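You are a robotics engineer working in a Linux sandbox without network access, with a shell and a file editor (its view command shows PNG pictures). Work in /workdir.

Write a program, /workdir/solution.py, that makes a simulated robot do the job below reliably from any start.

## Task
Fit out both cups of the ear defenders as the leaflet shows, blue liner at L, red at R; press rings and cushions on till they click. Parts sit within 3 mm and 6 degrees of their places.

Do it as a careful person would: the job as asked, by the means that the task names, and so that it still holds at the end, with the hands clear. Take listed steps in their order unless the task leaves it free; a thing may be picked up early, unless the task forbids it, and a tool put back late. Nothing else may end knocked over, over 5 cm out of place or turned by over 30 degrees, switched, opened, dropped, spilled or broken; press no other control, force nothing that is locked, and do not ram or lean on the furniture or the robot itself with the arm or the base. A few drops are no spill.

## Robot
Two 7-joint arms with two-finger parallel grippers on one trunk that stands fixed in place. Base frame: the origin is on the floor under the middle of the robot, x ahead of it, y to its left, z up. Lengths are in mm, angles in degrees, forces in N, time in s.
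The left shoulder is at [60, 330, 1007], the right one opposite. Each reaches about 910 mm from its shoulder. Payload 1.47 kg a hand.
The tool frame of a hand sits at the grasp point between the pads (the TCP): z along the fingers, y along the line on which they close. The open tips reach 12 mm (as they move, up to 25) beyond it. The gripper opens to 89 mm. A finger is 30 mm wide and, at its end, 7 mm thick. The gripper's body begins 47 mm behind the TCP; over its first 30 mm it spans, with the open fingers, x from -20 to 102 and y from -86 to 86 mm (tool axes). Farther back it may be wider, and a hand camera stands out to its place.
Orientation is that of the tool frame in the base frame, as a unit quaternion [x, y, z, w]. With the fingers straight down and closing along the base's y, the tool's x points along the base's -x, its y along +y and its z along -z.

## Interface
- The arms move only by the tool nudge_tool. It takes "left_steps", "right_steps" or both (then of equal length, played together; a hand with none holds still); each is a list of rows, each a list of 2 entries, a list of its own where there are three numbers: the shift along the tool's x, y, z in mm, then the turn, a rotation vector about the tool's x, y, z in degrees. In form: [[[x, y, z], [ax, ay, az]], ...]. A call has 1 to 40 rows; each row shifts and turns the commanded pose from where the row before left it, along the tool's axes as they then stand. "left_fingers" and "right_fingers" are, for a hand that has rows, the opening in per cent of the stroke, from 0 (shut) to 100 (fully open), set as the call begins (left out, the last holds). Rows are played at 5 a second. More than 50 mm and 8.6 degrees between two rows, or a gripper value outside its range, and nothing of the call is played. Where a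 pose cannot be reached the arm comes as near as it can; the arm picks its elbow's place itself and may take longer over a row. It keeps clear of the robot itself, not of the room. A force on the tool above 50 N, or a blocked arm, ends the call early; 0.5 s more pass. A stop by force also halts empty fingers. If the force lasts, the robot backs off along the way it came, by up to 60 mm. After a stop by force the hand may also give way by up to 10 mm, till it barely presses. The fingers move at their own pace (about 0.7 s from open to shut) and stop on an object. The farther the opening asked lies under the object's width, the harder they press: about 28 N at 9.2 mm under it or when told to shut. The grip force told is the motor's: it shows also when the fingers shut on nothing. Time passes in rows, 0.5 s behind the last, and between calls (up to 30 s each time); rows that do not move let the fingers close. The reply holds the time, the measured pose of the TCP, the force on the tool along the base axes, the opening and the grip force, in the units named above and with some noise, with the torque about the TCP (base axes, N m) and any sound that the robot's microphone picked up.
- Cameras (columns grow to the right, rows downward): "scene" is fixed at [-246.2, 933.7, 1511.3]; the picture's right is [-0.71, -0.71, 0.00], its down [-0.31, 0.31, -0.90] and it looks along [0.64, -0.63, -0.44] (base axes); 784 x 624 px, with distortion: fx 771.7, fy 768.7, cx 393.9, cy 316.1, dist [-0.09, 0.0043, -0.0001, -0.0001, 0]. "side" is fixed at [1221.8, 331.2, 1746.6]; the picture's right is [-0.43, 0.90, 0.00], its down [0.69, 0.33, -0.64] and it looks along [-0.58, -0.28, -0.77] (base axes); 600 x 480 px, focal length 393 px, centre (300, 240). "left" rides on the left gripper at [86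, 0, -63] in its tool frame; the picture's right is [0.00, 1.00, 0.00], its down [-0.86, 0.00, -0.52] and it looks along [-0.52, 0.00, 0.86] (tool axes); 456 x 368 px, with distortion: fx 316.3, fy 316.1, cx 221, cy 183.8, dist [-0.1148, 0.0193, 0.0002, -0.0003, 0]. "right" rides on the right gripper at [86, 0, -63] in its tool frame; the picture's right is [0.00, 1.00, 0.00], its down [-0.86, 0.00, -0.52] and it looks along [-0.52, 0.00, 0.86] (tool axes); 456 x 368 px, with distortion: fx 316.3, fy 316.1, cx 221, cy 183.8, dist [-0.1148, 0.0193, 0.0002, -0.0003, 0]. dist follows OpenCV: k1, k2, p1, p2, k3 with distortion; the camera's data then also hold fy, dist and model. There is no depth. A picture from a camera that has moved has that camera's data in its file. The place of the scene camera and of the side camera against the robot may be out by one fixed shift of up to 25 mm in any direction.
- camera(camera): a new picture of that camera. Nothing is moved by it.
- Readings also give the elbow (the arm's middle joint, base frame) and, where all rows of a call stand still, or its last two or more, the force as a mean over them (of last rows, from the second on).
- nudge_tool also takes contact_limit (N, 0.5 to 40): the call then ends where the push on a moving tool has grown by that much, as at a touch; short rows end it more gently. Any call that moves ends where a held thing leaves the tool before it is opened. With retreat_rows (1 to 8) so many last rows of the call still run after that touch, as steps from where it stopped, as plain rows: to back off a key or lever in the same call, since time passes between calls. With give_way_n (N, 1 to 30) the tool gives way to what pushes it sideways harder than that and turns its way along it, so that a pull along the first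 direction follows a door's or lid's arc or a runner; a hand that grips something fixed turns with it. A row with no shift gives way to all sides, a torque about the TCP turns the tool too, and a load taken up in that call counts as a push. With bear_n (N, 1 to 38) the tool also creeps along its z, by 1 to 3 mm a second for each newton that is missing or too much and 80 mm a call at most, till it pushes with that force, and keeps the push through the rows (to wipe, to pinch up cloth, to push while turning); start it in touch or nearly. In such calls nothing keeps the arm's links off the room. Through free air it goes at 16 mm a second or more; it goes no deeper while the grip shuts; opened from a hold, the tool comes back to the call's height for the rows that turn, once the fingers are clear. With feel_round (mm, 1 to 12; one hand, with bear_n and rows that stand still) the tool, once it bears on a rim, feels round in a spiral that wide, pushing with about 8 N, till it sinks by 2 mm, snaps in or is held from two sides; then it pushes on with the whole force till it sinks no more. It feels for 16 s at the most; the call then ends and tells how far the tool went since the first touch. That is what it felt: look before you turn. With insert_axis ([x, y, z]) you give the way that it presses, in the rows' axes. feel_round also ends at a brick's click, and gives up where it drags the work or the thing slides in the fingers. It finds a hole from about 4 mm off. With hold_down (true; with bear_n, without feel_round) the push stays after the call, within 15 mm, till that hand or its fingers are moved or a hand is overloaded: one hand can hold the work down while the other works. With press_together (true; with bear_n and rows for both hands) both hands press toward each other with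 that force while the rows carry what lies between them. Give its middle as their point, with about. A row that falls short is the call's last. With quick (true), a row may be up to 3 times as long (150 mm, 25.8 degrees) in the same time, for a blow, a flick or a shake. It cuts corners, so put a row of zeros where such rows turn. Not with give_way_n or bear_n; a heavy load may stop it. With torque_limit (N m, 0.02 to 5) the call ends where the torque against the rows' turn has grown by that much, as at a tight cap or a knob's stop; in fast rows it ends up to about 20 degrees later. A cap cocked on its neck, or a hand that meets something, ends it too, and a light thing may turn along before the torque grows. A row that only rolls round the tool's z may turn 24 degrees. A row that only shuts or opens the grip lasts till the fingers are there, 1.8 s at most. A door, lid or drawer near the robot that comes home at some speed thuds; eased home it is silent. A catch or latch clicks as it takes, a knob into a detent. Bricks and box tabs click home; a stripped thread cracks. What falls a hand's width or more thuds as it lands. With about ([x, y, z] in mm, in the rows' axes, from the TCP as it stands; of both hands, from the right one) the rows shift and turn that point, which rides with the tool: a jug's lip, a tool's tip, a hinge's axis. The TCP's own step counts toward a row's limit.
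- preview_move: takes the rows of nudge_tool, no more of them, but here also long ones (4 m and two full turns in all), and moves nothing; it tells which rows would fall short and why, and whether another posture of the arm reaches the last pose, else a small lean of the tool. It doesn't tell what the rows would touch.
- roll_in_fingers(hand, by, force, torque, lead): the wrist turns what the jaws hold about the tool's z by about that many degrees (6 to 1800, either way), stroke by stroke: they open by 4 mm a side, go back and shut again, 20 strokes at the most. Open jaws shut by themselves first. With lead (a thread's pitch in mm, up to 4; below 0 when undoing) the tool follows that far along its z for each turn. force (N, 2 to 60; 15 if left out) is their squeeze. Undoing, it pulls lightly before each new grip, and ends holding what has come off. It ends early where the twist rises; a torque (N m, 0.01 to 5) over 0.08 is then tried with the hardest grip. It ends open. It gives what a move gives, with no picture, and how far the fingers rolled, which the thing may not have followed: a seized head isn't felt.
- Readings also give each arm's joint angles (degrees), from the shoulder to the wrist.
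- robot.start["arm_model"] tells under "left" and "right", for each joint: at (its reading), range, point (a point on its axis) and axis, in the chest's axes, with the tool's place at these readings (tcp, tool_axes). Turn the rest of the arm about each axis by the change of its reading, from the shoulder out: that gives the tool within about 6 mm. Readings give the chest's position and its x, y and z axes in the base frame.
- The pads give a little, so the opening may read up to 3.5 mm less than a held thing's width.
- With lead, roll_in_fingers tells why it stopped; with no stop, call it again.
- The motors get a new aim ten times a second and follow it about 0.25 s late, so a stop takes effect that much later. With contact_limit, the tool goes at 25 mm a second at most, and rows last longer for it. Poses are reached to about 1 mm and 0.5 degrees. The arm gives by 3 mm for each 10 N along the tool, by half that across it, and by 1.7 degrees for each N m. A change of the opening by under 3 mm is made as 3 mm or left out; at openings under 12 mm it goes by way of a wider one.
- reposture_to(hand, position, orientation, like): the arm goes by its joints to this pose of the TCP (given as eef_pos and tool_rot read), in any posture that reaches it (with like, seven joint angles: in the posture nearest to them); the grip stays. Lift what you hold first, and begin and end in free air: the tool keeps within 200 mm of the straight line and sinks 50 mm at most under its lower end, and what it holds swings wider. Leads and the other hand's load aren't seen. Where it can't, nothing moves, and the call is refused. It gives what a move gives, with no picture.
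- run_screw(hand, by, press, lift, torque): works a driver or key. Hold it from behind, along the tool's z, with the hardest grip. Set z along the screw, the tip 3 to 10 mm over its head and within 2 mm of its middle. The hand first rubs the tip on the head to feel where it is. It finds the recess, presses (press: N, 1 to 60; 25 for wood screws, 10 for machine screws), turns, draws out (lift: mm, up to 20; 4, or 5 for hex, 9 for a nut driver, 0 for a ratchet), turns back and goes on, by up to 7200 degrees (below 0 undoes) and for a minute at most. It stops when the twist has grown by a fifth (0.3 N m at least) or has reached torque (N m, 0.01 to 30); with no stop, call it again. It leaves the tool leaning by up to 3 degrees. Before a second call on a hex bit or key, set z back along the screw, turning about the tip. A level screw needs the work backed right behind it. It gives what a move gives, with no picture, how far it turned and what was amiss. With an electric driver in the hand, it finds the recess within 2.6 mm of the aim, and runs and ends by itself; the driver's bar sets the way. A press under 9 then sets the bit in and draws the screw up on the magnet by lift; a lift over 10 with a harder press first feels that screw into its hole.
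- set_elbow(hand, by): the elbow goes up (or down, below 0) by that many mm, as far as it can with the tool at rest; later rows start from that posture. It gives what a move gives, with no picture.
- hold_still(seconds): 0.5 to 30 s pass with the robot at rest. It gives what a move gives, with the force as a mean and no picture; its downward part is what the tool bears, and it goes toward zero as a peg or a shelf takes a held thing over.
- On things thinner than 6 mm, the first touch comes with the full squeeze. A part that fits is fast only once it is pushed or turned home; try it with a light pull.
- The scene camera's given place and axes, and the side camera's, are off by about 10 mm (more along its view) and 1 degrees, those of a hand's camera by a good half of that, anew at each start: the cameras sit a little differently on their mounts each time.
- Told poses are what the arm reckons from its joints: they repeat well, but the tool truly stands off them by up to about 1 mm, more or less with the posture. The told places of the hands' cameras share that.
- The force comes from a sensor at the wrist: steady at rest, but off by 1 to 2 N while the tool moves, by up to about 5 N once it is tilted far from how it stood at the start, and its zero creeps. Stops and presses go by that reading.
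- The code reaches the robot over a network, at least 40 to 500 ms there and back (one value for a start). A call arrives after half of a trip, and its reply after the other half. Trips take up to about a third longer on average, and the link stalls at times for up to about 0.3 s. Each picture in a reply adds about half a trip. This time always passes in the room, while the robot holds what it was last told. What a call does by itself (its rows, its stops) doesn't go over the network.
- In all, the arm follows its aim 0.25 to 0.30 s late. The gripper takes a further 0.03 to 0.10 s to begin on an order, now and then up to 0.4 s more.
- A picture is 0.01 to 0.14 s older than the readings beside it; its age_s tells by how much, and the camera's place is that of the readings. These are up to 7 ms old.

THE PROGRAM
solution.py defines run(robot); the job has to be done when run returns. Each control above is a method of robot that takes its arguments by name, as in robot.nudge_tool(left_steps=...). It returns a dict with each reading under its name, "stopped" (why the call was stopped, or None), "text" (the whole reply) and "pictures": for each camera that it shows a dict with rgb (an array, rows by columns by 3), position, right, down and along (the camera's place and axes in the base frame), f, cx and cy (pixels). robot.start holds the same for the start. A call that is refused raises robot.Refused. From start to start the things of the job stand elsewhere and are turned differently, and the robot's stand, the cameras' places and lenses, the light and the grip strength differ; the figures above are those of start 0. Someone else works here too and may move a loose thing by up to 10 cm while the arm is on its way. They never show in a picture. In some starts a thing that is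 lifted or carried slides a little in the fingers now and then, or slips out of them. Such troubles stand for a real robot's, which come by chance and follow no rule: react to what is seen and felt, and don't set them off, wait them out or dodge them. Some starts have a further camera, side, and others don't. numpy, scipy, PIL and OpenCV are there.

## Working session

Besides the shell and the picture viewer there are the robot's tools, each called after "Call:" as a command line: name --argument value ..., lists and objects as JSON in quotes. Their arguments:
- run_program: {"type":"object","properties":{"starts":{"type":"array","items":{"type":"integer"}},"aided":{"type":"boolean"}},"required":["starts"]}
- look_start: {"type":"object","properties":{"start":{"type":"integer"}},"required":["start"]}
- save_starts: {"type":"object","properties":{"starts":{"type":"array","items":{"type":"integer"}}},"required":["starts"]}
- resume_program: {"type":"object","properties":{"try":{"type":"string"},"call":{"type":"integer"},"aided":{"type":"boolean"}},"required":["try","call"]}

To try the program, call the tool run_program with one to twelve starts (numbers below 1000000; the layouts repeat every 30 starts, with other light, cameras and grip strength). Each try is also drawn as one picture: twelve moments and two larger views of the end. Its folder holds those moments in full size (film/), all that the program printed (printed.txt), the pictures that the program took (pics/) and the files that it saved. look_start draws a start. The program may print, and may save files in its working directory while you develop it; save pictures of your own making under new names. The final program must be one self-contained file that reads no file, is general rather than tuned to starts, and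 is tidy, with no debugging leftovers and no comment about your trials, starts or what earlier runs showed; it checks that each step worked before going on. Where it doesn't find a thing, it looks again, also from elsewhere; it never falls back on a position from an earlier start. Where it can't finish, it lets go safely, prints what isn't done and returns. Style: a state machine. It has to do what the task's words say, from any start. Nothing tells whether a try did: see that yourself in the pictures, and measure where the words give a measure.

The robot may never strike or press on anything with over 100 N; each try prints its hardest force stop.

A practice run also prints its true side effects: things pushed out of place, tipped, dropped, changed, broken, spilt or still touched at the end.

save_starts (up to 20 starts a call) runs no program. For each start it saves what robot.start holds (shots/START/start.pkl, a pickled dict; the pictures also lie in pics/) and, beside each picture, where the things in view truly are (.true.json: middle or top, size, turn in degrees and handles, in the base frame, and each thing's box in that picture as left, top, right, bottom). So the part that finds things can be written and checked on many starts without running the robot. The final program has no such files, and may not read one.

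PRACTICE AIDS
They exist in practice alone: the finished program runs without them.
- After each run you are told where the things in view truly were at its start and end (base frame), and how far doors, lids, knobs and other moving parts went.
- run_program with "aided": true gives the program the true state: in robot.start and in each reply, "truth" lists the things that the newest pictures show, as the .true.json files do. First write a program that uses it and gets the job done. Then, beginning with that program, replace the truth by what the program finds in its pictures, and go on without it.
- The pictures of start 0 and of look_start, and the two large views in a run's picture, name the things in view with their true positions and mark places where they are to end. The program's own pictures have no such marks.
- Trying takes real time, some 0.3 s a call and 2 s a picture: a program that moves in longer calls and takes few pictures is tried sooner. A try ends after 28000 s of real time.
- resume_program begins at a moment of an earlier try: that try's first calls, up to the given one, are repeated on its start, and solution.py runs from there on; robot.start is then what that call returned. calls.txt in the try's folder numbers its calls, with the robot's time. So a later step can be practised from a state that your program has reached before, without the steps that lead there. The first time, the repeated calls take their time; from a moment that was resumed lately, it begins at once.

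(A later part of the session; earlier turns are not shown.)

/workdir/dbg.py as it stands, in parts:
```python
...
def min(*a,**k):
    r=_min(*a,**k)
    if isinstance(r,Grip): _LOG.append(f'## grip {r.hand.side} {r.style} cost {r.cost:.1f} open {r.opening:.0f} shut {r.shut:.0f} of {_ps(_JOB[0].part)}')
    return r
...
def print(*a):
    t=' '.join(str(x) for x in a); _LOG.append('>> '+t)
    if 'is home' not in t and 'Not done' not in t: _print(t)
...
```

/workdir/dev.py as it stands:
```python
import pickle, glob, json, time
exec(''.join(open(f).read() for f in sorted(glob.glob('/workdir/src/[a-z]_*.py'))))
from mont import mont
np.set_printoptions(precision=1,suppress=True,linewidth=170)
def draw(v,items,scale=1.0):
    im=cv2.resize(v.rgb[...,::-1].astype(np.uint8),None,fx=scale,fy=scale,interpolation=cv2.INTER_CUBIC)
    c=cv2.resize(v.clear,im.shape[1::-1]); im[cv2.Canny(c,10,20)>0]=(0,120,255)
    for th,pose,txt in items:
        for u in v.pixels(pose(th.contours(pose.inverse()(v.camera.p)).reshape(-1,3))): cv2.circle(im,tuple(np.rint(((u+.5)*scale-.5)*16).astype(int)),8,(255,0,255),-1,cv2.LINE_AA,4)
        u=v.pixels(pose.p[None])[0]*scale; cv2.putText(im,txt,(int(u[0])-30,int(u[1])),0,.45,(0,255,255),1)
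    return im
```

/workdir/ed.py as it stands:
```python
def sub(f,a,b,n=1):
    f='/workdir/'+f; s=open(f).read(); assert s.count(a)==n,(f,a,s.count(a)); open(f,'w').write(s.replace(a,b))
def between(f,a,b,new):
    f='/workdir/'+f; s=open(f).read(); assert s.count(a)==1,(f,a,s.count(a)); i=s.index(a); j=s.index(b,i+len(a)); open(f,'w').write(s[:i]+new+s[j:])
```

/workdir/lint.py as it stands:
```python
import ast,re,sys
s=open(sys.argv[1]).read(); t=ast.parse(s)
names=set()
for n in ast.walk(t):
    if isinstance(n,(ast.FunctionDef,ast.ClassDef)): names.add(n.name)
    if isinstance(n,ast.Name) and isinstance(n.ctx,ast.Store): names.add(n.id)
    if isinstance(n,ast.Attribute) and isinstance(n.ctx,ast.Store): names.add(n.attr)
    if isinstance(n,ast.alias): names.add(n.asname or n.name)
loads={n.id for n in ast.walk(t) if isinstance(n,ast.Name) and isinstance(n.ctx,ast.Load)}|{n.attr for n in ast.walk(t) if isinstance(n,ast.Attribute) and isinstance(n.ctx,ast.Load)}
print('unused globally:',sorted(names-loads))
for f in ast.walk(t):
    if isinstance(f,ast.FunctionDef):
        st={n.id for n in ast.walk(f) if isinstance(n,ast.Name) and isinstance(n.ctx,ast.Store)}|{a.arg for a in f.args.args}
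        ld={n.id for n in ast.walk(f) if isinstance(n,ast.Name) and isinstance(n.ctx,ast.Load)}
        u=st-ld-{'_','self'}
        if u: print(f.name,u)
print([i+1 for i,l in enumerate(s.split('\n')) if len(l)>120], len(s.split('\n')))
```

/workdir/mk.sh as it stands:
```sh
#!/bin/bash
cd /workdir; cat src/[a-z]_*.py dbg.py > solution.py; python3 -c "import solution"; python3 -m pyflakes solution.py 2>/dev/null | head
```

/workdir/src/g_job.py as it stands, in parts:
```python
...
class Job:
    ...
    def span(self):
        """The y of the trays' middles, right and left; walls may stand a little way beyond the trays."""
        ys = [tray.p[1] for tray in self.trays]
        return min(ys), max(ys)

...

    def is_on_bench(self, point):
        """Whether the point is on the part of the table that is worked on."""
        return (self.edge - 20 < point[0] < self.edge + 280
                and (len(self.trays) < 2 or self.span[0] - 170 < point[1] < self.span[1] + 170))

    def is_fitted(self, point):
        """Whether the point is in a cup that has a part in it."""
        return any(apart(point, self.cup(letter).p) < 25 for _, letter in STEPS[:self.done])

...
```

View /workdir/view/a.png

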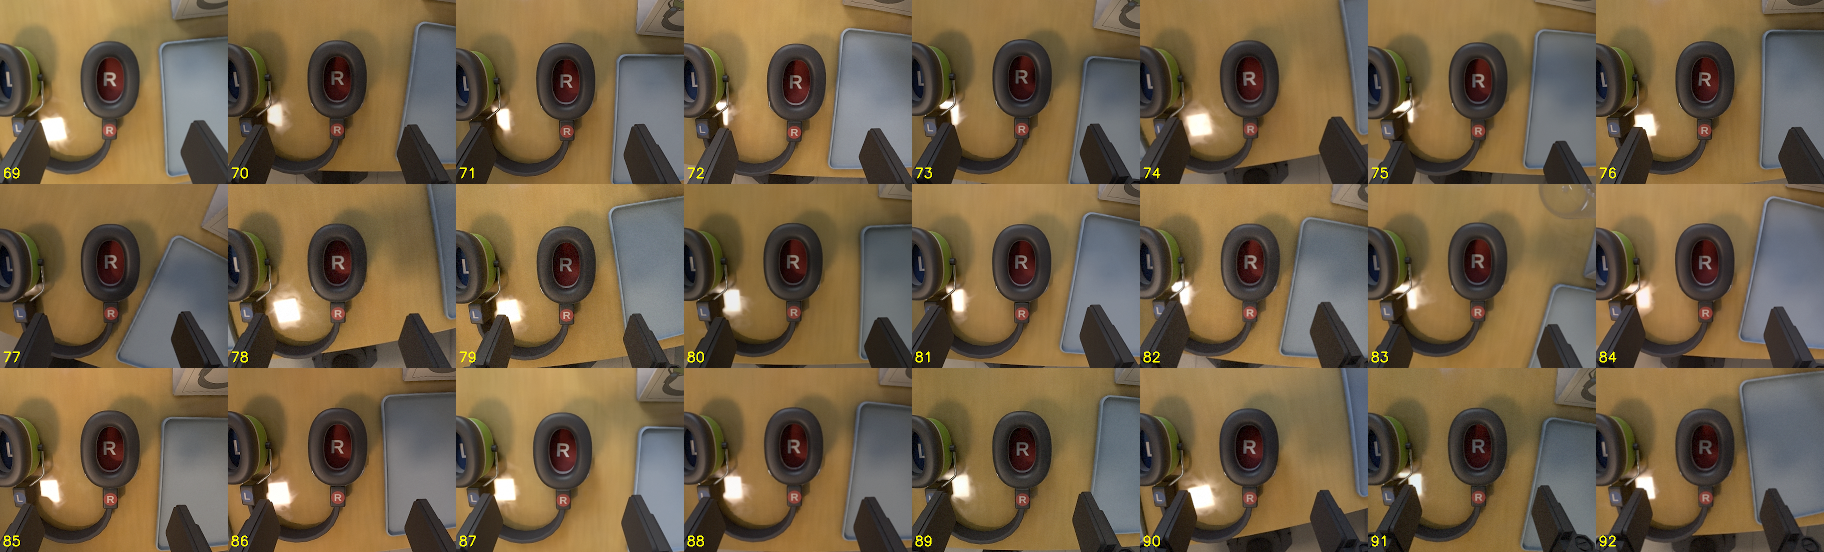

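```bash
cd /workdir && for s in 83 86; do echo $s; sed -n '/== 5 approach/,/== 7 pick/p' runs/027_start$s/log.txt | grep -E "stock|askew|picture|== . (approach|search)" | cut -c1-150| tr '\n' ' ' | sed 's/== /\n== /g; s/trays[^=p]*//g'; echo; done; python3 vw.py 027_start83 "[53,60,61,63]" 4 1; cp view/a.png view/b.png; python3 vw.py 027_start86 "[52,59,60,62]" 4 1; python3 -c "
import cv2,numpy as np
cv2.imwrite('view/a.png',np.vstack([cv2.imread('view/b.png'),cv2.imread('view/a.png')]))"
```

```text
83

== 5 approach   picture 48 ## stock cla[ 661 -321] cus[ 555 -321] cus[ 554 -225] cus[ 766 -259] picture 49   picture 50   picture 51   picture 52   picture 53 
== 6 approach   picture 54 ## stock cus[ 555 -324] cus[ 555 -225] cus[ 766 -259] picture 55   picture 56   picture 57   picture 58   picture 59 
== 7 approach   picture 60 ## stock cus[ 555 -324] picture 61   picture 62 ## askew 0.00 [ 740.8 -265.8  775. ] y88 t65 
== 7 search_part   picture 63 ## stock cus[ 555 -324] == 7 approach   picture 64 ## stock cus[ 555 -321] 
86

== 5 approach   picture 47 ## stock cla[ 660 -333] cus[ 554 -237] cus[ 554 -333] cus[ 766 -257] picture 48   picture 49   picture 50   picture 51   picture 52 
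== 6 approach   picture 53 ## stock cus[ 554 -237] cus[ 554 -333] cus[ 766 -257] picture 54   picture 55   picture 56   picture 57   picture 58 
== 7 approach   picture 59 ## stock cus[ 554 -333] picture 60   picture 61 ## askew 0.23 [ 812.4 -287.   801.5] y85 t73 
== 7 search_part   picture 62 ## stock cus[ 554 -333] == 7 approach   picture 63 ## stock cus[ 554 -333] 
```

View /workdir/view/a.png

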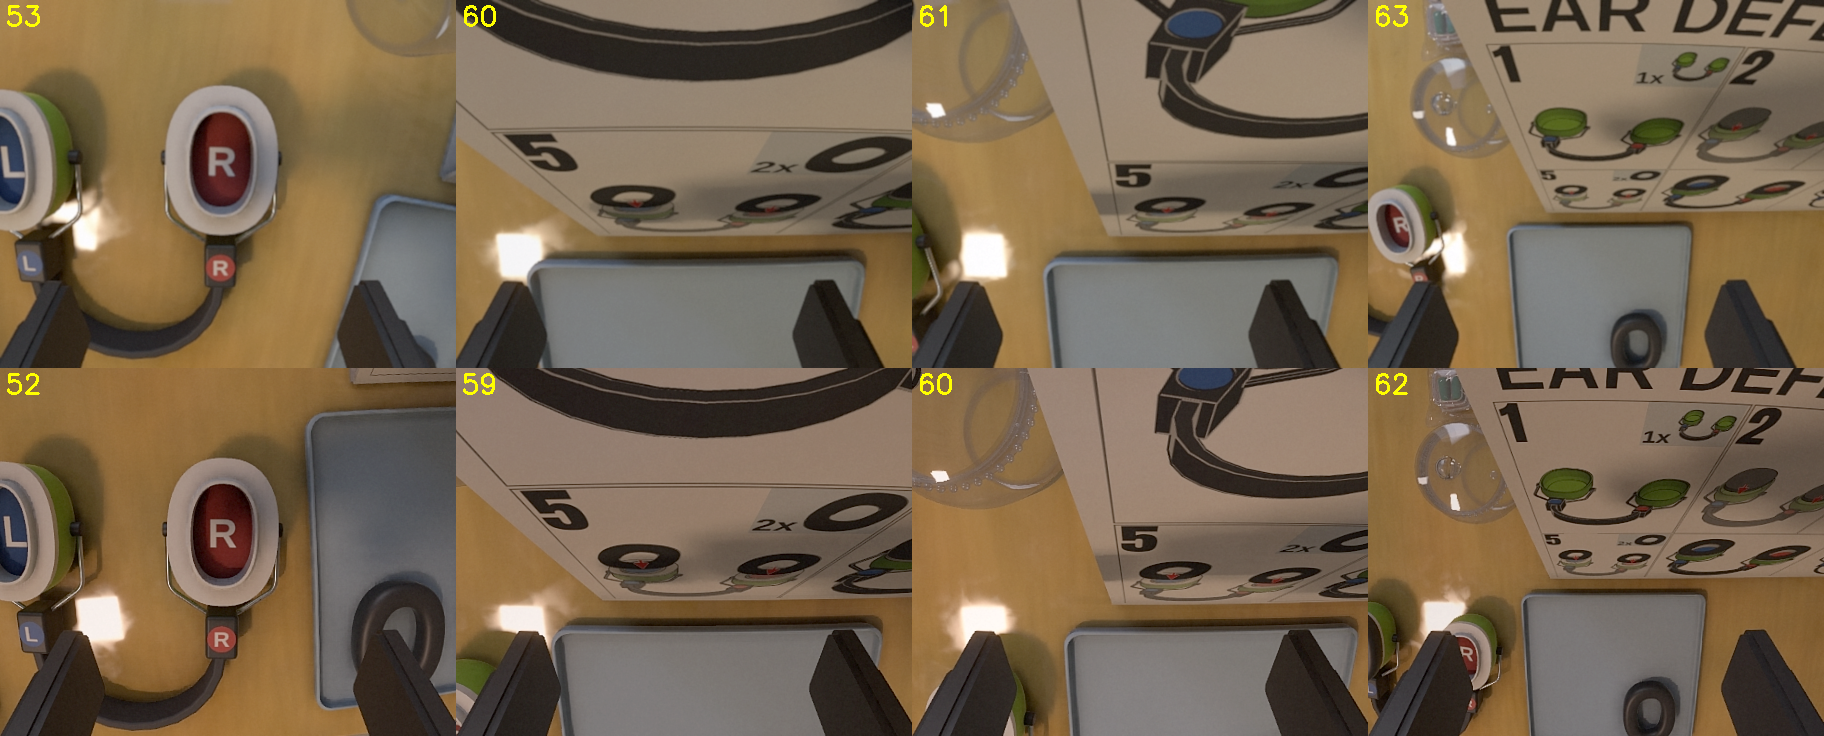

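```bash
cd /workdir && python3 - <<'E'
from ed import *
between('src/g_job.py','''    def is_on_bench(self, point):''','''    def is_fitted''','''    def is_on_bench(self, point):
        """Whether the point is on, beside or between the trays: behind them other things stand, the leaflet too."""
        tray = min(self.trays, key=lambda tray: abs(tray.p[1] - point[1]))
        behind, outward = point[0] - tray.p[0], (point[1] - tray.p[1]) * np.sign(tray.p[1])
        return point[0] > self.edge - 20 and outward < 170 and behind < (120 if outward > -130 else 185)

''')
sub('src/g_job.py','''"""The y of the trays' middles, right and left; walls may stand a little way beyond the trays."""''','''"""The y of the trays' middles, right and left."""''')
E
grep -h "^## stock" runs/0{19,20,22,23,25,26,27}_*/log.txt | python3 -c "
import sys,re
n=0; out=set()
for l in sys.stdin:
    a,b=l.split('trays'); T=[tuple(map(int,m)) for m in re.findall(r'\[ *(-?\d+) +(-?\d+)\]',b)]
    if len(T)<2: continue
    for k,x,y in re.findall(r'(\w+)\[ *(-?\d+) +(-?\d+)\]',a):
        x,y=int(x),int(y); t=min(T,key=lambda t:abs(t[1]-y)); be=x-t[0]; ow=(y-t[1])*(1 if t[1]>0 else -1)
        if be>75 or ow>75 or be<-75: out.add((k,'L' if t[1]>0 else 'R',be//4*4,ow//4*4))
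print(sorted(out))"
```

```text
[('blu', 'L', -96, -180), ('blu', 'L', -84, -272), ('blu', 'L', -84, -168), ('cus', 'L', -84, -164), ('cus', 'R', -92, -56), ('cus', 'R', -84, -56), ('cus', 'R', 156, -32), ('cus', 'R', 156, -16), ('cus', 'R', 168, -64), ('dam', 'L', -80, -188), ('dam', 'L', -80, -184), ('dam', 'L', -80, -128), ('red', 'L', -112, -68), ('red', 'L', -108, -68), ('red', 'L', -84, -168), ('red', 'L', -80, -20)]
```

```bash
cd /workdir && ./mk.sh && cat src/[a-z]_*.py > /tmp/final.py && python3 lint.py /tmp/final.py
```

```text
unused globally: ['_', '__call__', '__init__', '__matmul__']
[] 1696
```

Call:
run_program --starts '[93,94,95,96,97,98,99,100,102,109,110,111]'

```text
start 93: the program ran to its end; ended at 558 s after 312 calls; force stops 0; side effects: none; picture: runs/028_start93/film.png
truly, at the start (base frame, mm): ear defenders middle [611.0, -94.0, 768.0], turned -104.0 degrees; damper pad middle [657.0, 253.0, 762.0], turned -83.0 degrees; cup liner middle [558.0, 154.0, 759.0], turned -90.0 degrees; damper pad middle [662.0, 159.0, 762.0], turned -90.0 degrees; cup liner middle [553.0, 248.0, 759.0], turned -84.0 degrees; clamp ring middle [638.0, -321.0, 762.0], turned -87.0 degrees; ear cushion middle [532.0, -321.0, 763.0], turned -92.0 degrees; clamp ring middle [638.0, -417.0, 762.0], turned -92.0 degrees; ear cushion middle [532.0, -417.0, 763.0], turned -88.0 degrees; cushion tray middle [585.0, -369.0, 755.0], turned -90.0 degrees; foam tray middle [608.0, 204.0, 755.0], turned -87.0 degrees
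truly, at the end (base frame, mm): ear defenders middle [621.0, -89.0, 768.0], turned -104.0 degrees; damper pad middle [657.0, -167.0, 762.0], turned -104.0 degrees; cup liner middle [688.0, -38.0, 775.0], turned -105.0 degrees; damper pad middle [689.0, -38.0, 762.0], turned -104.0 degrees; cup liner middle [657.0, -166.0, 775.0], turned -105.0 degrees; clamp ring middle [689.0, -38.0, 788.0], turned -104.0 degrees; ear cushion middle [689.0, -38.0, 800.0], turned -103.0 degrees; clamp ring middle [657.0, -166.0, 788.0], turned -104.0 degrees; ear cushion middle [657.0, -166.0, 800.0], turned -104.0 degrees; cushion tray middle [585.0, -369.0, 755.0], turned -90.0 degrees; foam tray middle [608.0, 204.0, 755.0], turned -87.0 degrees; leaflet middle [832.0, -470.0, 883.0], turned -90.0 degrees; case lid middle [804.0, 272.0, 769.0], turned to -0.0 degrees (shut 0.0, open 170.0); spare case middle [804.0, 272.0, 759.0], turned -83.0 degrees; jar lid middle [855.0, -198.0, 859.0], turned -160.0 degrees; case lid middle [803.0, 192.0, 769.0], turned to -0.0 degrees (shut 0.0, open 170.0)
truly, parts that move: case lid turns from 0 (shut) to 170 (open) degrees: -0 at the start, -0 to -0 on the way, -0 at the end; case lid turns from 0 (shut) to 170 (open) degrees: -0 at the start, -0 to -0 on the way, -0 at the end; case lid turns from 0 (shut) to 170 (open) degrees: -0 at the start, -0 to -0 on the way, -0 at the end; case lid turns from 0 (shut) to 170 (open) degrees: -0 at the start, -0 to -0 on the way, -0 at the end
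Both cups are fitted out.

start 94: the program ran to its end; ended at 496 s after 272 calls; force stops 0; side effects: none; picture: runs/028_start94/film.png
truly, at the start (base frame, mm): ear defenders middle [665.0, -20.0, 768.0], turned -87.0 degrees; damper pad middle [708.0, 300.0, 762.0], turned -88.0 degrees; cup liner middle [601.0, 209.0, 759.0], turned -95.0 degrees; damper pad middle [705.0, 206.0, 762.0], turned -95.0 degrees; cup liner middle [604.0, 303.0, 759.0], turned -89.0 degrees; clamp ring middle [687.0, -224.0, 762.0], turned -86.0 degrees; ear cushion middle [581.0, -225.0, 763.0], turned -91.0 degrees; clamp ring middle [688.0, -320.0, 762.0], turned -91.0 degrees; ear cushion middle [582.0, -321.0, 763.0], turned -87.0 degrees; cushion tray middle [635.0, -273.0, 755.0], turned -89.0 degrees; foam tray middle [655.0, 255.0, 755.0], turned -92.0 degrees
truly, at the end (base frame, mm): ear defenders middle [672.0, -16.0, 768.0], turned -87.0 degrees; damper pad middle [730.0, -79.0, 762.0], turned -86.0 degrees; cup liner middle [722.0, 53.0, 775.0], turned -88.0 degrees; damper pad middle [722.0, 53.0, 762.0], turned -86.0 degrees; cup liner middle [729.0, -78.0, 775.0], turned -86.0 degrees; clamp ring middle [722.0, 53.0, 788.0], turned -87.0 degrees; ear cushion middle [722.0, 53.0, 800.0], turned -86.0 degrees; clamp ring middle [730.0, -79.0, 788.0], turned -86.0 degrees; ear cushion middle [730.0, -79.0, 800.0], turned -87.0 degrees; cushion tray middle [635.0, -273.0, 755.0], turned -89.0 degrees; foam tray middle [655.0, 255.0, 755.0], turned -92.0 degrees; leaflet middle [882.0, -420.0, 883.0], turned -90.0 degrees; case lid middle [854.0, 322.0, 769.0], turned to -0.0 degrees (shut 0.0, open 170.0); spare case middle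 [854.0, 322.0, 759.0], turned -83.0 degrees; case lid middle [853.0, 242.0, 769.0], turned to -0.0 degrees (shut 0.0, open 170.0); spare case middle [853.0, 242.0, 759.0], turned -96.0 degrees
truly, parts that move: case lid turns from 0 (shut) to 170 (open) degrees: -0 at the start, -0 to -0 on the way, -0 at the end; case lid turns from 0 (shut) to 170 (open) degrees: -0 at the start, -0 to -0 on the way, -0 at the end; case lid turns from 0 (shut) to 170 (open) degrees: -0 at the start, -0 to -0 on the way, -0 at the end; case lid turns from 0 (shut) to 170 (open) degrees: -0 at the start, -0 to -0 on the way, -0 at the end; case lid turns from 0 (shut) to 170 (open) degrees: -0 at the start, -0 to -0 on the way, -0 at the end; case lid turns from 0 (shut) to 170 (open) degrees: -0 at the start, -0 to -0 on the way, -0 at the end
Both cups are fitted out.

start 95: the program ran to its end; ended at 492 s after 263 calls; force stops 0; side effects: none; picture: runs/028_start95/film.png
truly, at the start (base frame, mm): ear defenders middle [628.0, 1.0, 768.0], turned -93.0 degrees; damper pad middle [662.0, 349.0, 762.0], turned -85.0 degrees; cup liner middle [559.0, 253.0, 759.0], turned -92.0 degrees; damper pad middle [663.0, 255.0, 762.0], turned -92.0 degrees; cup liner middle [558.0, 347.0, 759.0], turned -86.0 degrees; clamp ring middle [648.0, -211.0, 762.0], turned -90.0 degrees; ear cushion middle [542.0, -204.0, 763.0], turned -95.0 degrees; clamp ring middle [642.0, -307.0, 762.0], turned -95.0 degrees; ear cushion middle [537.0, -300.0, 763.0], turned -91.0 degrees; cushion tray middle [592.0, -255.0, 755.0], turned -93.0 degrees; foam tray middle [611.0, 301.0, 755.0], turned -89.0 degrees
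truly, at the end (base frame, mm): ear defenders middle [635.0, 7.0, 768.0], turned -94.0 degrees; damper pad middle [685.0, -62.0, 762.0], turned -94.0 degrees; cup liner middle [692.0, 70.0, 775.0], turned -92.0 degrees; damper pad middle [692.0, 70.0, 762.0], turned -93.0 degrees; cup liner middle [685.0, -62.0, 775.0], turned -94.0 degrees; clamp ring middle [692.0, 70.0, 788.0], turned -94.0 degrees; ear cushion middle [692.0, 70.0, 800.0], turned -94.0 degrees; clamp ring middle [684.0, -62.0, 788.0], turned -94.0 degrees; ear cushion middle [684.0, -62.0, 800.0], turned -94.0 degrees; foam tray middle [611.0, 301.0, 755.0], turned -89.0 degrees; cushion tray middle [593.0, -255.0, 755.0], turned -93.0 degrees; leaflet middle [832.0, -370.0, 883.0], turned -90.0 degrees; case lid middle [804.0, 372.0, 769.0], turned to -0.0 degrees (shut 0.0, open 170.0); spare case middle [804.0, 372.0, 759.0], turned -83.0 degrees; case lid middle [803.0, 292.0, 769.0], turned to -0.0 degrees (shut 0.0, open 170.0); spare case middle [803.0, 292.0, 759.0], turned -96.0 degrees
truly, parts that move: case lid turns from 0 (shut) to 170 (open) degrees: -0 at the start, -0 to -0 on the way, -0 at the end; case lid turns from 0 (shut) to 170 (open) degrees: -0 at the start, -0 to -0 on the way, -0 at the end; case lid turns from 0 (shut) to 170 (open) degrees: -0 at the start, -0 to -0 on the way, -0 at the end; case lid turns from 0 (shut) to 170 (open) degrees: -0 at the start, -0 to -0 on the way, -0 at the end; case lid turns from 0 (shut) to 170 (open) degrees: -0 at the start, -0 to -0 on the way, -0 at the end; case lid turns from 0 (shut) to 170 (open) degrees: -0 at the start, -0 to -0 on the way, -0 at the end
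Both cups are fitted out.

start 96: the program ran to its end; ended at 540 s after 262 calls; force stops 0; side effects: none; picture: runs/028_start96/film.png
truly, at the start (base frame, mm): ear defenders middle [588.0, 6.0, 768.0], turned -99.0 degrees; damper pad middle [671.0, 312.0, 762.0], turned -86.0 degrees; cup liner middle [566.0, 219.0, 759.0], turned -93.0 degrees; damper pad middle [670.0, 218.0, 762.0], turned -93.0 degrees; cup liner middle [567.0, 313.0, 759.0], turned -87.0 degrees; clamp ring middle [642.0, -200.0, 762.0], turned -88.0 degrees; ear cushion middle [536.0, -198.0, 763.0], turned -93.0 degrees; clamp ring middle [641.0, -296.0, 762.0], turned -93.0 degrees; ear cushion middle [535.0, -294.0, 763.0], turned -89.0 degrees; cushion tray middle [589.0, -247.0, 755.0], turned -91.0 degrees
truly, at the end (base frame, mm): ear defenders middle [594.0, 8.0, 768.0], turned -99.0 degrees; damper pad middle [637.0, -65.0, 762.0], turned -99.0 degrees; cup liner middle [656.0, 65.0, 775.0], turned -99.0 degrees; damper pad middle [657.0, 66.0, 762.0], turned -99.0 degrees; cup liner middle [635.0, -65.0, 775.0], turned -99.0 degrees; clamp ring middle [657.0, 65.0, 788.0], turned -99.0 degrees; ear cushion middle [657.0, 65.0, 800.0], turned -99.0 degrees; clamp ring middle [636.0, -65.0, 788.0], turned -99.0 degrees; ear cushion middle [636.0, -65.0, 800.0], turned -100.0 degrees; foam tray middle [619.0, 266.0, 755.0], turned -90.0 degrees; cushion tray middle [589.0, -247.0, 755.0], turned -91.0 degrees; leaflet middle [832.0, -370.0, 883.0], turned -90.0 degrees; case lid middle [804.0, 372.0, 769.0], turned to -0.0 degrees (shut 0.0, open 170.0); spare case middle [804.0, 372.0, 759.0], turned -83.0 degrees; case lid middle [803.0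, 292.0, 769.0], turned to -0.0 degrees (shut 0.0, open 170.0); spare case middle [803.0, 292.0, 759.0], turned -96.0 degrees
truly, parts that move: case lid turns from 0 (shut) to 170 (open) degrees: -0 at the start, -0 to -0 on the way, -0 at the end; case lid turns from 0 (shut) to 170 (open) degrees: -0 at the start, -0 to -0 on the way, -0 at the end; case lid turns from 0 (shut) to 170 (open) degrees: -0 at the start, -0 to -0 on the way, -0 at the end; case lid turns from 0 (shut) to 170 (open) degrees: -0 at the start, -0 to -0 on the way, -0 at the end; case lid turns from 0 (shut) to 170 (open) degrees: -0 at the start, -0 to -0 on the way, -0 at the end
Both cups are fitted out.

start 97: the program ran to its end; ended at 532 s after 266 calls; force stops 0; side effects: none; picture: runs/028_start97/film.png
truly, at the start (base frame, mm): ear defenders middle [737.0, 77.0, 768.0], turned -103.0 degrees; damper pad middle [771.0, 403.0, 762.0], turned -79.0 degrees; cup liner middle [680.0, 296.0, 759.0], turned -86.0 degrees; damper pad middle [783.0, 310.0, 762.0], turned -86.0 degrees; cup liner middle [668.0, 390.0, 759.0], turned -80.0 degrees; clamp ring middle [736.0, -148.0, 762.0], turned -87.0 degrees; ear cushion middle [630.0, -148.0, 763.0], turned -92.0 degrees; clamp ring middle [736.0, -244.0, 762.0], turned -92.0 degrees; ear cushion middle [630.0, -244.0, 763.0], turned -88.0 degrees; cushion tray middle [683.0, -196.0, 755.0], turned -90.0 degrees
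truly, at the end (base frame, mm): ear defenders middle [651.0, 28.0, 768.0], turned -87.0 degrees; damper pad middle [709.0, -35.0, 762.0], turned -86.0 degrees; cup liner middle [701.0, 97.0, 775.0], turned -88.0 degrees; damper pad middle [701.0, 97.0, 762.0], turned -87.0 degrees; cup liner middle [708.0, -36.0, 775.0], turned -87.0 degrees; clamp ring middle [701.0, 97.0, 788.0], turned -86.0 degrees; ear cushion middle [701.0, 97.0, 800.0], turned -86.0 degrees; clamp ring middle [709.0, -35.0, 788.0], turned -86.0 degrees; ear cushion middle [709.0, -35.0, 800.0], turned -87.0 degrees; foam tray middle [725.0, 350.0, 755.0], turned -83.0 degrees; cushion tray middle [683.0, -196.0, 755.0], turned -90.0 degrees; leaflet middle [932.0, -320.0, 883.0], turned -90.0 degrees; case lid middle [903.0, 342.0, 769.0], turned to -0.0 degrees (shut 0.0, open 170.0); case lid middle [904.0, 422.0, 769.0], turned to -0.0 degrees (shut 0.0, open 170.0); spare case middle [903.0, 342.0, 759.0], turned -96.0 degrees; spare case middle [904.0, 422.0, 759.0], turned -83.0 degrees
truly, parts that move: case lid turns from 0 (shut) to 170 (open) degrees: -0 at the start, -0 to -0 on the way, -0 at the end; case lid turns from 0 (shut) to 170 (open) degrees: -0 at the start, -0 to -0 on the way, -0 at the end; case lid turns from 0 (shut) to 170 (open) degrees: -0 at the start, -0 to -0 on the way, -0 at the end; case lid turns from 0 (shut) to 170 (open) degrees: -0 at the start, -0 to -0 on the way, -0 at the end; case lid turns from 0 (shut) to 170 (open) degrees: -0 at the start, -0 to -0 on the way, -0 at the end
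Both cups are fitted out.

start 98: the program ran to its end; ended at 487 s after 277 calls; force stops 0; side effects: none; picture: runs/028_start98/film.png
truly, at the start (base frame, mm): ear defenders middle [702.0, 16.0, 768.0], turned 73.0 degrees; damper pad middle [737.0, 327.0, 762.0], turned -90.0 degrees; cup liner middle [627.0, 241.0, 759.0], turned -97.0 degrees; damper pad middle [731.0, 234.0, 762.0], turned -97.0 degrees; cup liner middle [634.0, 335.0, 759.0], turned -91.0 degrees; clamp ring middle [701.0, -195.0, 762.0], turned -89.0 degrees; ear cushion middle [595.0, -192.0, 763.0], turned -94.0 degrees; clamp ring middle [698.0, -291.0, 762.0], turned -94.0 degrees; ear cushion middle [592.0, -288.0, 763.0], turned -90.0 degrees; cushion tray middle [646.0, -241.0, 755.0], turned -92.0 degrees
truly, at the end (base frame, mm): ear defenders middle [621.0, 57.0, 768.0], turned -88.0 degrees; damper pad middle [678.0, -7.0, 762.0], turned -88.0 degrees; cup liner middle [673.0, 125.0, 775.0], turned -88.0 degrees; damper pad middle [672.0, 125.0, 762.0], turned -88.0 degrees; cup liner middle [677.0, -6.0, 775.0], turned -88.0 degrees; clamp ring middle [672.0, 125.0, 788.0], turned -88.0 degrees; ear cushion middle [672.0, 125.0, 800.0], turned -88.0 degrees; clamp ring middle [677.0, -7.0, 788.0], turned -88.0 degrees; ear cushion middle [677.0, -7.0, 800.0], turned -89.0 degrees; foam tray middle [682.0, 284.0, 755.0], turned -94.0 degrees; cushion tray middle [647.0, -241.0, 755.0], turned -92.0 degrees; leaflet middle [882.0, -370.0, 883.0], turned -90.0 degrees; case lid middle [854.0, 372.0, 769.0], turned to -0.0 degrees (shut 0.0, open 170.0); spare case middle [854.0, 372.0, 759.0], turned -83.0 degrees; case lid middle [853.0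, 292.0, 769.0], turned to -0.0 degrees (shut 0.0, open 170.0); spare case middle [853.0, 292.0, 759.0], turned -96.0 degrees
truly, parts that move: case lid turns from 0 (shut) to 170 (open) degrees: -0 at the start, -0 to -0 on the way, -0 at the end; case lid turns from 0 (shut) to 170 (open) degrees: -0 at the start, -0 to -0 on the way, -0 at the end; case lid turns from 0 (shut) to 170 (open) degrees: -0 at the start, -0 to -0 on the way, -0 at the end; case lid turns from 0 (shut) to 170 (open) degrees: -0 at the start, -0 to -0 on the way, -0 at the end; case lid turns from 0 (shut) to 170 (open) degrees: -0 at the start, -0 to -0 on the way, -0 at the end
Both cups are fitted out.

start 99: the program ran to its end; ended at 446 s after 256 calls; force stops 0; side effects: none; picture: runs/028_start99/film.png
truly, at the start (base frame, mm): ear defenders middle [621.0, -88.0, 768.0], turned -99.0 degrees; damper pad middle [679.0, 219.0, 762.0], turned -82.0 degrees; cup liner middle [581.0, 118.0, 759.0], turned -89.0 degrees; damper pad middle [685.0, 125.0, 762.0], turned -89.0 degrees; cup liner middle [575.0, 212.0, 759.0], turned -83.0 degrees; clamp ring middle [647.0, -294.0, 762.0], turned -89.0 degrees; ear cushion middle [541.0, -291.0, 763.0], turned -94.0 degrees; clamp ring middle [645.0, -390.0, 762.0], turned -94.0 degrees; ear cushion middle [539.0, -387.0, 763.0], turned -90.0 degrees; cushion tray middle [593.0, -340.0, 755.0], turned -92.0 degrees; foam tray middle [630.0, 169.0, 755.0], turned -86.0 degrees; leaflet middle [832.0, -470.0, 883.0], turned -90.0 degrees; case lid middle [803.0, 192.0, 769.0], turned to -0.0 degrees (shut 0.0, open 170.0); spare case middle [803.0, 192.0, 759.0], turned -96.0 degrees; jar lid middle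 [855.0, -198.0, 859.0], turned -160.0 degrees
truly, at the end (base frame, mm): ear defenders middle [627.0, -85.0, 768.0], turned -98.0 degrees; damper pad middle [671.0, -159.0, 762.0], turned -98.0 degrees; cup liner middle [689.0, -27.0, 775.0], turned -97.0 degrees; damper pad middle [690.0, -28.0, 762.0], turned -99.0 degrees; cup liner middle [671.0, -158.0, 775.0], turned -99.0 degrees; clamp ring middle [690.0, -28.0, 788.0], turned -98.0 degrees; ear cushion middle [690.0, -28.0, 800.0], turned -98.0 degrees; clamp ring middle [670.0, -159.0, 788.0], turned -98.0 degrees; ear cushion middle [670.0, -159.0, 800.0], turned -98.0 degrees; cushion tray middle [593.0, -340.0, 755.0], turned -92.0 degrees; leaflet middle [832.0, -470.0, 883.0], turned -90.0 degrees; case lid middle [804.0, 272.0, 769.0], turned to -0.0 degrees (shut 0.0, open 170.0); foam tray middle [630.0, 169.0, 755.0], turned -86.0 degrees; spare case middle [804.0, 272.0, 759.0], turned -83.0 degrees; jar lid middle [855.0, -198.0, 859.0], turned -160.0 degrees; case lid middle [803.0, 192.0, 769.0], turned to -0.0 degrees (shut 0.0, open 170.0)
truly, parts that move: case lid turns from 0 (shut) to 170 (open) degrees: -0 at the start, -0 to -0 on the way, -0 at the end; case lid turns from 0 (shut) to 170 (open) degrees: -0 at the start, -0 to -0 on the way, -0 at the end; case lid turns from 0 (shut) to 170 (open) degrees: -0 at the start, -0 to -0 on the way, -0 at the end; case lid turns from 0 (shut) to 170 (open) degrees: -0 at the start, -0 to -0 on the way, -0 at the end; case lid turns from 0 (shut) to 170 (open) degrees: -0 at the start, -0 to -0 on the way, -0 at the end; case lid turns from 0 (shut) to 170 (open) degrees: -0 at the start, -0 to -0 on the way, -0 at the end
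Both cups are fitted out.

start 100: the program ran to its end; ended at 576 s after 277 calls; force stops 0; side effects: none; picture: runs/028_start100/film.png
truly, at the start (base frame, mm): ear defenders middle [694.0, 57.0, 768.0], turned -87.0 degrees; damper pad middle [727.0, 380.0, 762.0], turned -96.0 degrees; cup liner middle [608.0, 305.0, 759.0], turned -103.0 degrees; damper pad middle [711.0, 288.0, 762.0], turned -103.0 degrees; cup liner middle [624.0, 398.0, 759.0], turned -97.0 degrees; clamp ring middle [693.0, -161.0, 762.0], turned -89.0 degrees; ear cushion middle [588.0, -156.0, 763.0], turned -94.0 degrees; clamp ring middle [689.0, -257.0, 762.0], turned -94.0 degrees; ear cushion middle [583.0, -252.0, 763.0], turned -90.0 degrees; foam tray middle [667.0, 343.0, 755.0], turned -100.0 degrees; cushion tray middle [638.0, -206.0, 755.0], turned -92.0 degrees
truly, at the end (base frame, mm): ear defenders middle [647.0, 35.0, 768.0], turned -85.0 degrees; damper pad middle [706.0, -26.0, 762.0], turned -85.0 degrees; cup liner middle [693.0, 105.0, 775.0], turned -84.0 degrees; damper pad middle [694.0, 106.0, 762.0], turned -84.0 degrees; cup liner middle [706.0, -26.0, 775.0], turned -84.0 degrees; clamp ring middle [694.0, 106.0, 788.0], turned -84.0 degrees; ear cushion middle [694.0, 106.0, 800.0], turned -84.0 degrees; clamp ring middle [706.0, -26.0, 788.0], turned -84.0 degrees; ear cushion middle [706.0, -26.0, 800.0], turned -85.0 degrees; foam tray middle [667.0, 343.0, 755.0], turned -100.0 degrees; cushion tray middle [638.0, -206.0, 755.0], turned -92.0 degrees; leaflet middle [882.0, -320.0, 883.0], turned -90.0 degrees; case lid middle [853.0, 342.0, 769.0], turned to -0.0 degrees (shut 0.0, open 170.0); case lid middle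 [854.0, 422.0, 769.0], turned to -0.0 degrees (shut 0.0, open 170.0); spare case middle [853.0, 342.0, 759.0], turned -96.0 degrees; spare case middle [854.0, 422.0, 759.0], turned -83.0 degrees
truly, parts that move: case lid turns from 0 (shut) to 170 (open) degrees: -0 at the start, -0 to -0 on the way, -0 at the end; case lid turns from 0 (shut) to 170 (open) degrees: -0 at the start, -0 to -0 on the way, -0 at the end; case lid turns from 0 (shut) to 170 (open) degrees: -0 at the start, -0 to -0 on the way, -0 at the end; case lid turns from 0 (shut) to 170 (open) degrees: -0 at the start, -0 to -0 on the way, -0 at the end; case lid turns from 0 (shut) to 170 (open) degrees: -0 at the start, -0 to -0 on the way, -0 at the end
Both cups are fitted out.

start 102: the program ran to its end; ended at 508 s after 298 calls; force stops 0; side effects: none; picture: runs/028_start102/film.png
truly, at the start (base frame, mm): ear defenders middle [685.0, 100.0, 768.0], turned 160.0 degrees; damper pad middle [717.0, 451.0, 762.0], turned -85.0 degrees; cup liner middle [614.0, 356.0, 759.0], turned -92.0 degrees; damper pad middle [718.0, 357.0, 762.0], turned -92.0 degrees; cup liner middle [613.0, 450.0, 759.0], turned -86.0 degrees; clamp ring middle [698.0, -125.0, 762.0], turned -85.0 degrees; ear cushion middle [592.0, -128.0, 763.0], turned -90.0 degrees; clamp ring middle [702.0, -221.0, 762.0], turned -90.0 degrees; ear cushion middle [596.0, -224.0, 763.0], turned -86.0 degrees; cushion tray middle [647.0, -174.0, 755.0], turned -88.0 degrees
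truly, at the end (base frame, mm): ear defenders middle [623.0, 80.0, 768.0], turned -84.0 degrees; damper pad middle [683.0, 20.0, 762.0], turned -84.0 degrees; cup liner middle [669.0, 151.0, 775.0], turned -81.0 degrees; damper pad middle [669.0, 151.0, 762.0], turned -84.0 degrees; cup liner middle [683.0, 19.0, 775.0], turned -84.0 degrees; clamp ring middle [669.0, 151.0, 788.0], turned -84.0 degrees; ear cushion middle [669.0, 151.0, 800.0], turned -85.0 degrees; clamp ring middle [683.0, 20.0, 788.0], turned -85.0 degrees; ear cushion middle [683.0, 20.0, 800.0], turned -85.0 degrees; foam tray middle [666.0, 404.0, 755.0], turned -89.0 degrees; cushion tray middle [647.0, -174.0, 755.0], turned -88.0 degrees; case lid middle [853.0, 392.0, 769.0], turned to -0.0 degrees (shut 0.0, open 170.0); leaflet middle [882.0, -270.0, 883.0], turned -90.0 degrees; spare case middle [853.0, 392.0, 759.0], turned -96.0 degrees; case lid middle [854.0, 472.0, 769.0], turned to -0.0 degrees (shut 0.0, open 170.0); spare case middle [854.0, 472.0, 759.0], turned -83.0 degrees
truly, parts that move: case lid turns from 0 (shut) to 170 (open) degrees: -0 at the start, -0 to -0 on the way, -0 at the end; case lid turns from 0 (shut) to 170 (open) degrees: -0 at the start, -0 to -0 on the way, -0 at the end; case lid turns from 0 (shut) to 170 (open) degrees: -0 at the start, -0 to -0 on the way, -0 at the end; case lid turns from 0 (shut) to 170 (open) degrees: -0 at the start, -0 to -0 on the way, -0 at the end; case lid turns from 0 (shut) to 170 (open) degrees: -0 at the start, -0 to -0 on the way, -0 at the end; case lid turns from 0 (shut) to 170 (open) degrees: -0 at the start, -0 to -0 on the way, -0 at the end; case lid turns from 0 (shut) to 170 (open) degrees: -0 at the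 start, -0 to -0 on the way, -0 at the end
Both cups are fitted out.

start 109: the program ran to its end; ended at 426 s after 253 calls; force stops 0; side effects: none; picture: runs/028_start109/film.png
truly, at the start (base frame, mm): ear defenders middle [635.0, -30.0, 768.0], turned -98.0 degrees; damper pad middle [740.0, 266.0, 762.0], turned -90.0 degrees; cup liner middle [629.0, 179.0, 759.0], turned -97.0 degrees; damper pad middle [733.0, 172.0, 762.0], turned -97.0 degrees; cup liner middle [636.0, 273.0, 759.0], turned -91.0 degrees; clamp ring middle [701.0, -230.0, 762.0], turned -83.0 degrees; ear cushion middle [595.0, -237.0, 763.0], turned -88.0 degrees; clamp ring middle [707.0, -326.0, 762.0], turned -88.0 degrees; ear cushion middle [601.0, -333.0, 763.0], turned -84.0 degrees; cushion tray middle [651.0, -281.0, 755.0], turned -86.0 degrees
truly, at the end (base frame, mm): ear defenders middle [642.0, -28.0, 768.0], turned -97.0 degrees; damper pad middle [688.0, -99.0, 762.0], turned -97.0 degrees; cup liner middle [704.0, 33.0, 775.0], turned -97.0 degrees; damper pad middle [703.0, 32.0, 762.0], turned -97.0 degrees; cup liner middle [688.0, -99.0, 775.0], turned -96.0 degrees; clamp ring middle [703.0, 32.0, 788.0], turned -97.0 degrees; ear cushion middle [703.0, 32.0, 800.0], turned -97.0 degrees; clamp ring middle [688.0, -99.0, 788.0], turned -97.0 degrees; ear cushion middle [688.0, -99.0, 800.0], turned -97.0 degrees; cushion tray middle [651.0, -281.0, 755.0], turned -86.0 degrees; foam tray middle [684.0, 222.0, 755.0], turned -94.0 degrees; leaflet middle [882.0, -420.0, 883.0], turned -90.0 degrees; case lid middle [854.0, 322.0, 769.0], turned to -0.0 degrees (shut 0.0, open 170.0); spare case middle [854.0, 322.0, 759.0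], turned -83.0 degrees; case lid middle [853.0, 242.0, 769.0], turned to -0.0 degrees (shut 0.0, open 170.0); spare case middle [853.0, 242.0, 759.0], turned -96.0 degrees
truly, parts that move: case lid turns from 0 (shut) to 170 (open) degrees: -0 at the start, -0 to -0 on the way, -0 at the end; case lid turns from 0 (shut) to 170 (open) degrees: -0 at the start, -0 to -0 on the way, -0 at the end; case lid turns from 0 (shut) to 170 (open) degrees: -0 at the start, -0 to -0 on the way, -0 at the end; case lid turns from 0 (shut) to 170 (open) degrees: -0 at the start, -0 to -0 on the way, -0 at the end; case lid turns from 0 (shut) to 170 (open) degrees: -0 at the start, -0 to -0 on the way, -0 at the end; case lid turns from 0 (shut) to 170 (open) degrees: -0 at the start, -0 to -0 on the way, -0 at the end
Both cups are fitted out.

start 110: the program ran to its end; ended at 492 s after 261 calls; force stops 0; side effects: none; picture: runs/028_start110/film.png
truly, at the start (base frame, mm): ear defenders middle [695.0, -49.0, 768.0], turned 14.0 degrees; damper pad middle [702.0, 305.0, 762.0], turned -89.0 degrees; cup liner middle [593.0, 217.0, 759.0], turned -96.0 degrees; damper pad middle [697.0, 212.0, 762.0], turned -96.0 degrees; cup liner middle [598.0, 311.0, 759.0], turned -90.0 degrees; clamp ring middle [692.0, -251.0, 762.0], turned -82.0 degrees; ear cushion middle [586.0, -260.0, 763.0], turned -87.0 degrees; clamp ring middle [700.0, -347.0, 762.0], turned -87.0 degrees; ear cushion middle [594.0, -356.0, 763.0], turned -83.0 degrees; foam tray middle [647.0, 261.0, 755.0], turned -93.0 degrees; cushion tray middle [643.0, -304.0, 755.0], turned -85.0 degrees
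truly, at the end (base frame, mm): ear defenders middle [635.0, -22.0, 768.0], turned -86.0 degrees; damper pad middle [693.0, -84.0, 762.0], turned -86.0 degrees; cup liner middle [684.0, 48.0, 775.0], turned -87.0 degrees; damper pad middle [684.0, 48.0, 762.0], turned -86.0 degrees; cup liner middle [692.0, -85.0, 775.0], turned -88.0 degrees; clamp ring middle [684.0, 48.0, 788.0], turned -87.0 degrees; ear cushion middle [684.0, 48.0, 800.0], turned -87.0 degrees; clamp ring middle [693.0, -84.0, 788.0], turned -86.0 degrees; ear cushion middle [693.0, -84.0, 800.0], turned -87.0 degrees; cushion tray middle [643.0, -304.0, 755.0], turned -85.0 degrees; foam tray middle [647.0, 261.0, 755.0], turned -93.0 degrees; leaflet middle [882.0, -420.0, 883.0], turned -90.0 degrees; case lid middle [854.0, 322.0, 769.0], turned to -0.0 degrees (shut 0.0, open 170.0); spare case middle [854.0, 322.0, 759.0], turned -83.0 degrees; case lid middle [853.0, 242.0, 769.0], turned to -0.0 degrees (shut 0.0, open 170.0); spare case middle [853.0, 242.0, 759.0], turned -96.0 degrees
truly, parts that move: case lid turns from 0 (shut) to 170 (open) degrees: -0 at the start, -0 to -0 on the way, -0 at the end; case lid turns from 0 (shut) to 170 (open) degrees: -0 at the start, -0 to -0 on the way, -0 at the end; case lid turns from 0 (shut) to 170 (open) degrees: -0 at the start, -0 to -0 on the way, -0 at the end; case lid turns from 0 (shut) to 170 (open) degrees: -0 at the start, -0 to -0 on the way, -0 at the end; case lid turns from 0 (shut) to 170 (open) degrees: -0 at the start, -0 to -0 on the way, -0 at the end; case lid turns from 0 (shut) to 170 (open) degrees: -0 at the start, -0 to -0 on the way, -0 at the end
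Both cups are fitted out.

start 111: the program ran to its end; ended at 511 s after 287 calls; force stops 0; side effects: none; picture: runs/028_start111/film.png
truly, at the start (base frame, mm): ear defenders middle [680.0, 58.0, 768.0], turned -14.0 degrees; damper pad middle [697.0, 366.0, 762.0], turned -86.0 degrees; cup liner middle [594.0, 272.0, 759.0], turned -93.0 degrees; damper pad middle [698.0, 272.0, 762.0], turned -93.0 degrees; cup liner middle [593.0, 366.0, 759.0], turned -87.0 degrees; clamp ring middle [705.0, -148.0, 762.0], turned -90.0 degrees; ear cushion middle [599.0, -141.0, 763.0], turned -95.0 degrees; clamp ring middle [700.0, -243.0, 762.0], turned -95.0 degrees; ear cushion middle [594.0, -237.0, 763.0], turned -91.0 degrees; cushion tray middle [650.0, -192.0, 755.0], turned -93.0 degrees
truly, at the end (base frame, mm): ear defenders middle [639.0, 46.0, 768.0], turned -84.0 degrees; damper pad middle [699.0, -14.0, 762.0], turned -84.0 degrees; cup liner middle [685.0, 117.0, 775.0], turned -84.0 degrees; damper pad middle [685.0, 117.0, 762.0], turned -83.0 degrees; cup liner middle [698.0, -14.0, 775.0], turned -84.0 degrees; clamp ring middle [685.0, 117.0, 788.0], turned -85.0 degrees; ear cushion middle [685.0, 117.0, 800.0], turned -85.0 degrees; clamp ring middle [698.0, -14.0, 788.0], turned -84.0 degrees; ear cushion middle [698.0, -14.0, 800.0], turned -84.0 degrees; foam tray middle [646.0, 319.0, 755.0], turned -90.0 degrees; cushion tray middle [650.0, -192.0, 755.0], turned -93.0 degrees; leaflet middle [882.0, -320.0, 883.0], turned -90.0 degrees; case lid middle [853.0, 342.0, 769.0], turned to -0.0 degrees (shut 0.0, open 170.0); case lid middle [854.0, 422.0, 769.0], turned to -0.0 degrees (shut 0.0, open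 170.0); spare case middle [853.0, 342.0, 759.0], turned -96.0 degrees; spare case middle [854.0, 422.0, 759.0], turned -83.0 degrees
truly, parts that move: case lid turns from 0 (shut) to 170 (open) degrees: -0 at the start, -0 to -0 on the way, -0 at the end; case lid turns from 0 (shut) to 170 (open) degrees: -0 at the start, -0 to -0 on the way, -0 at the end; case lid turns from 0 (shut) to 170 (open) degrees: -0 at the start, -0 to -0 on the way, -0 at the end; case lid turns from 0 (shut) to 170 (open) degrees: -0 at the start, -0 to -0 on the way, -0 at the end
Both cups are fitted out.
```

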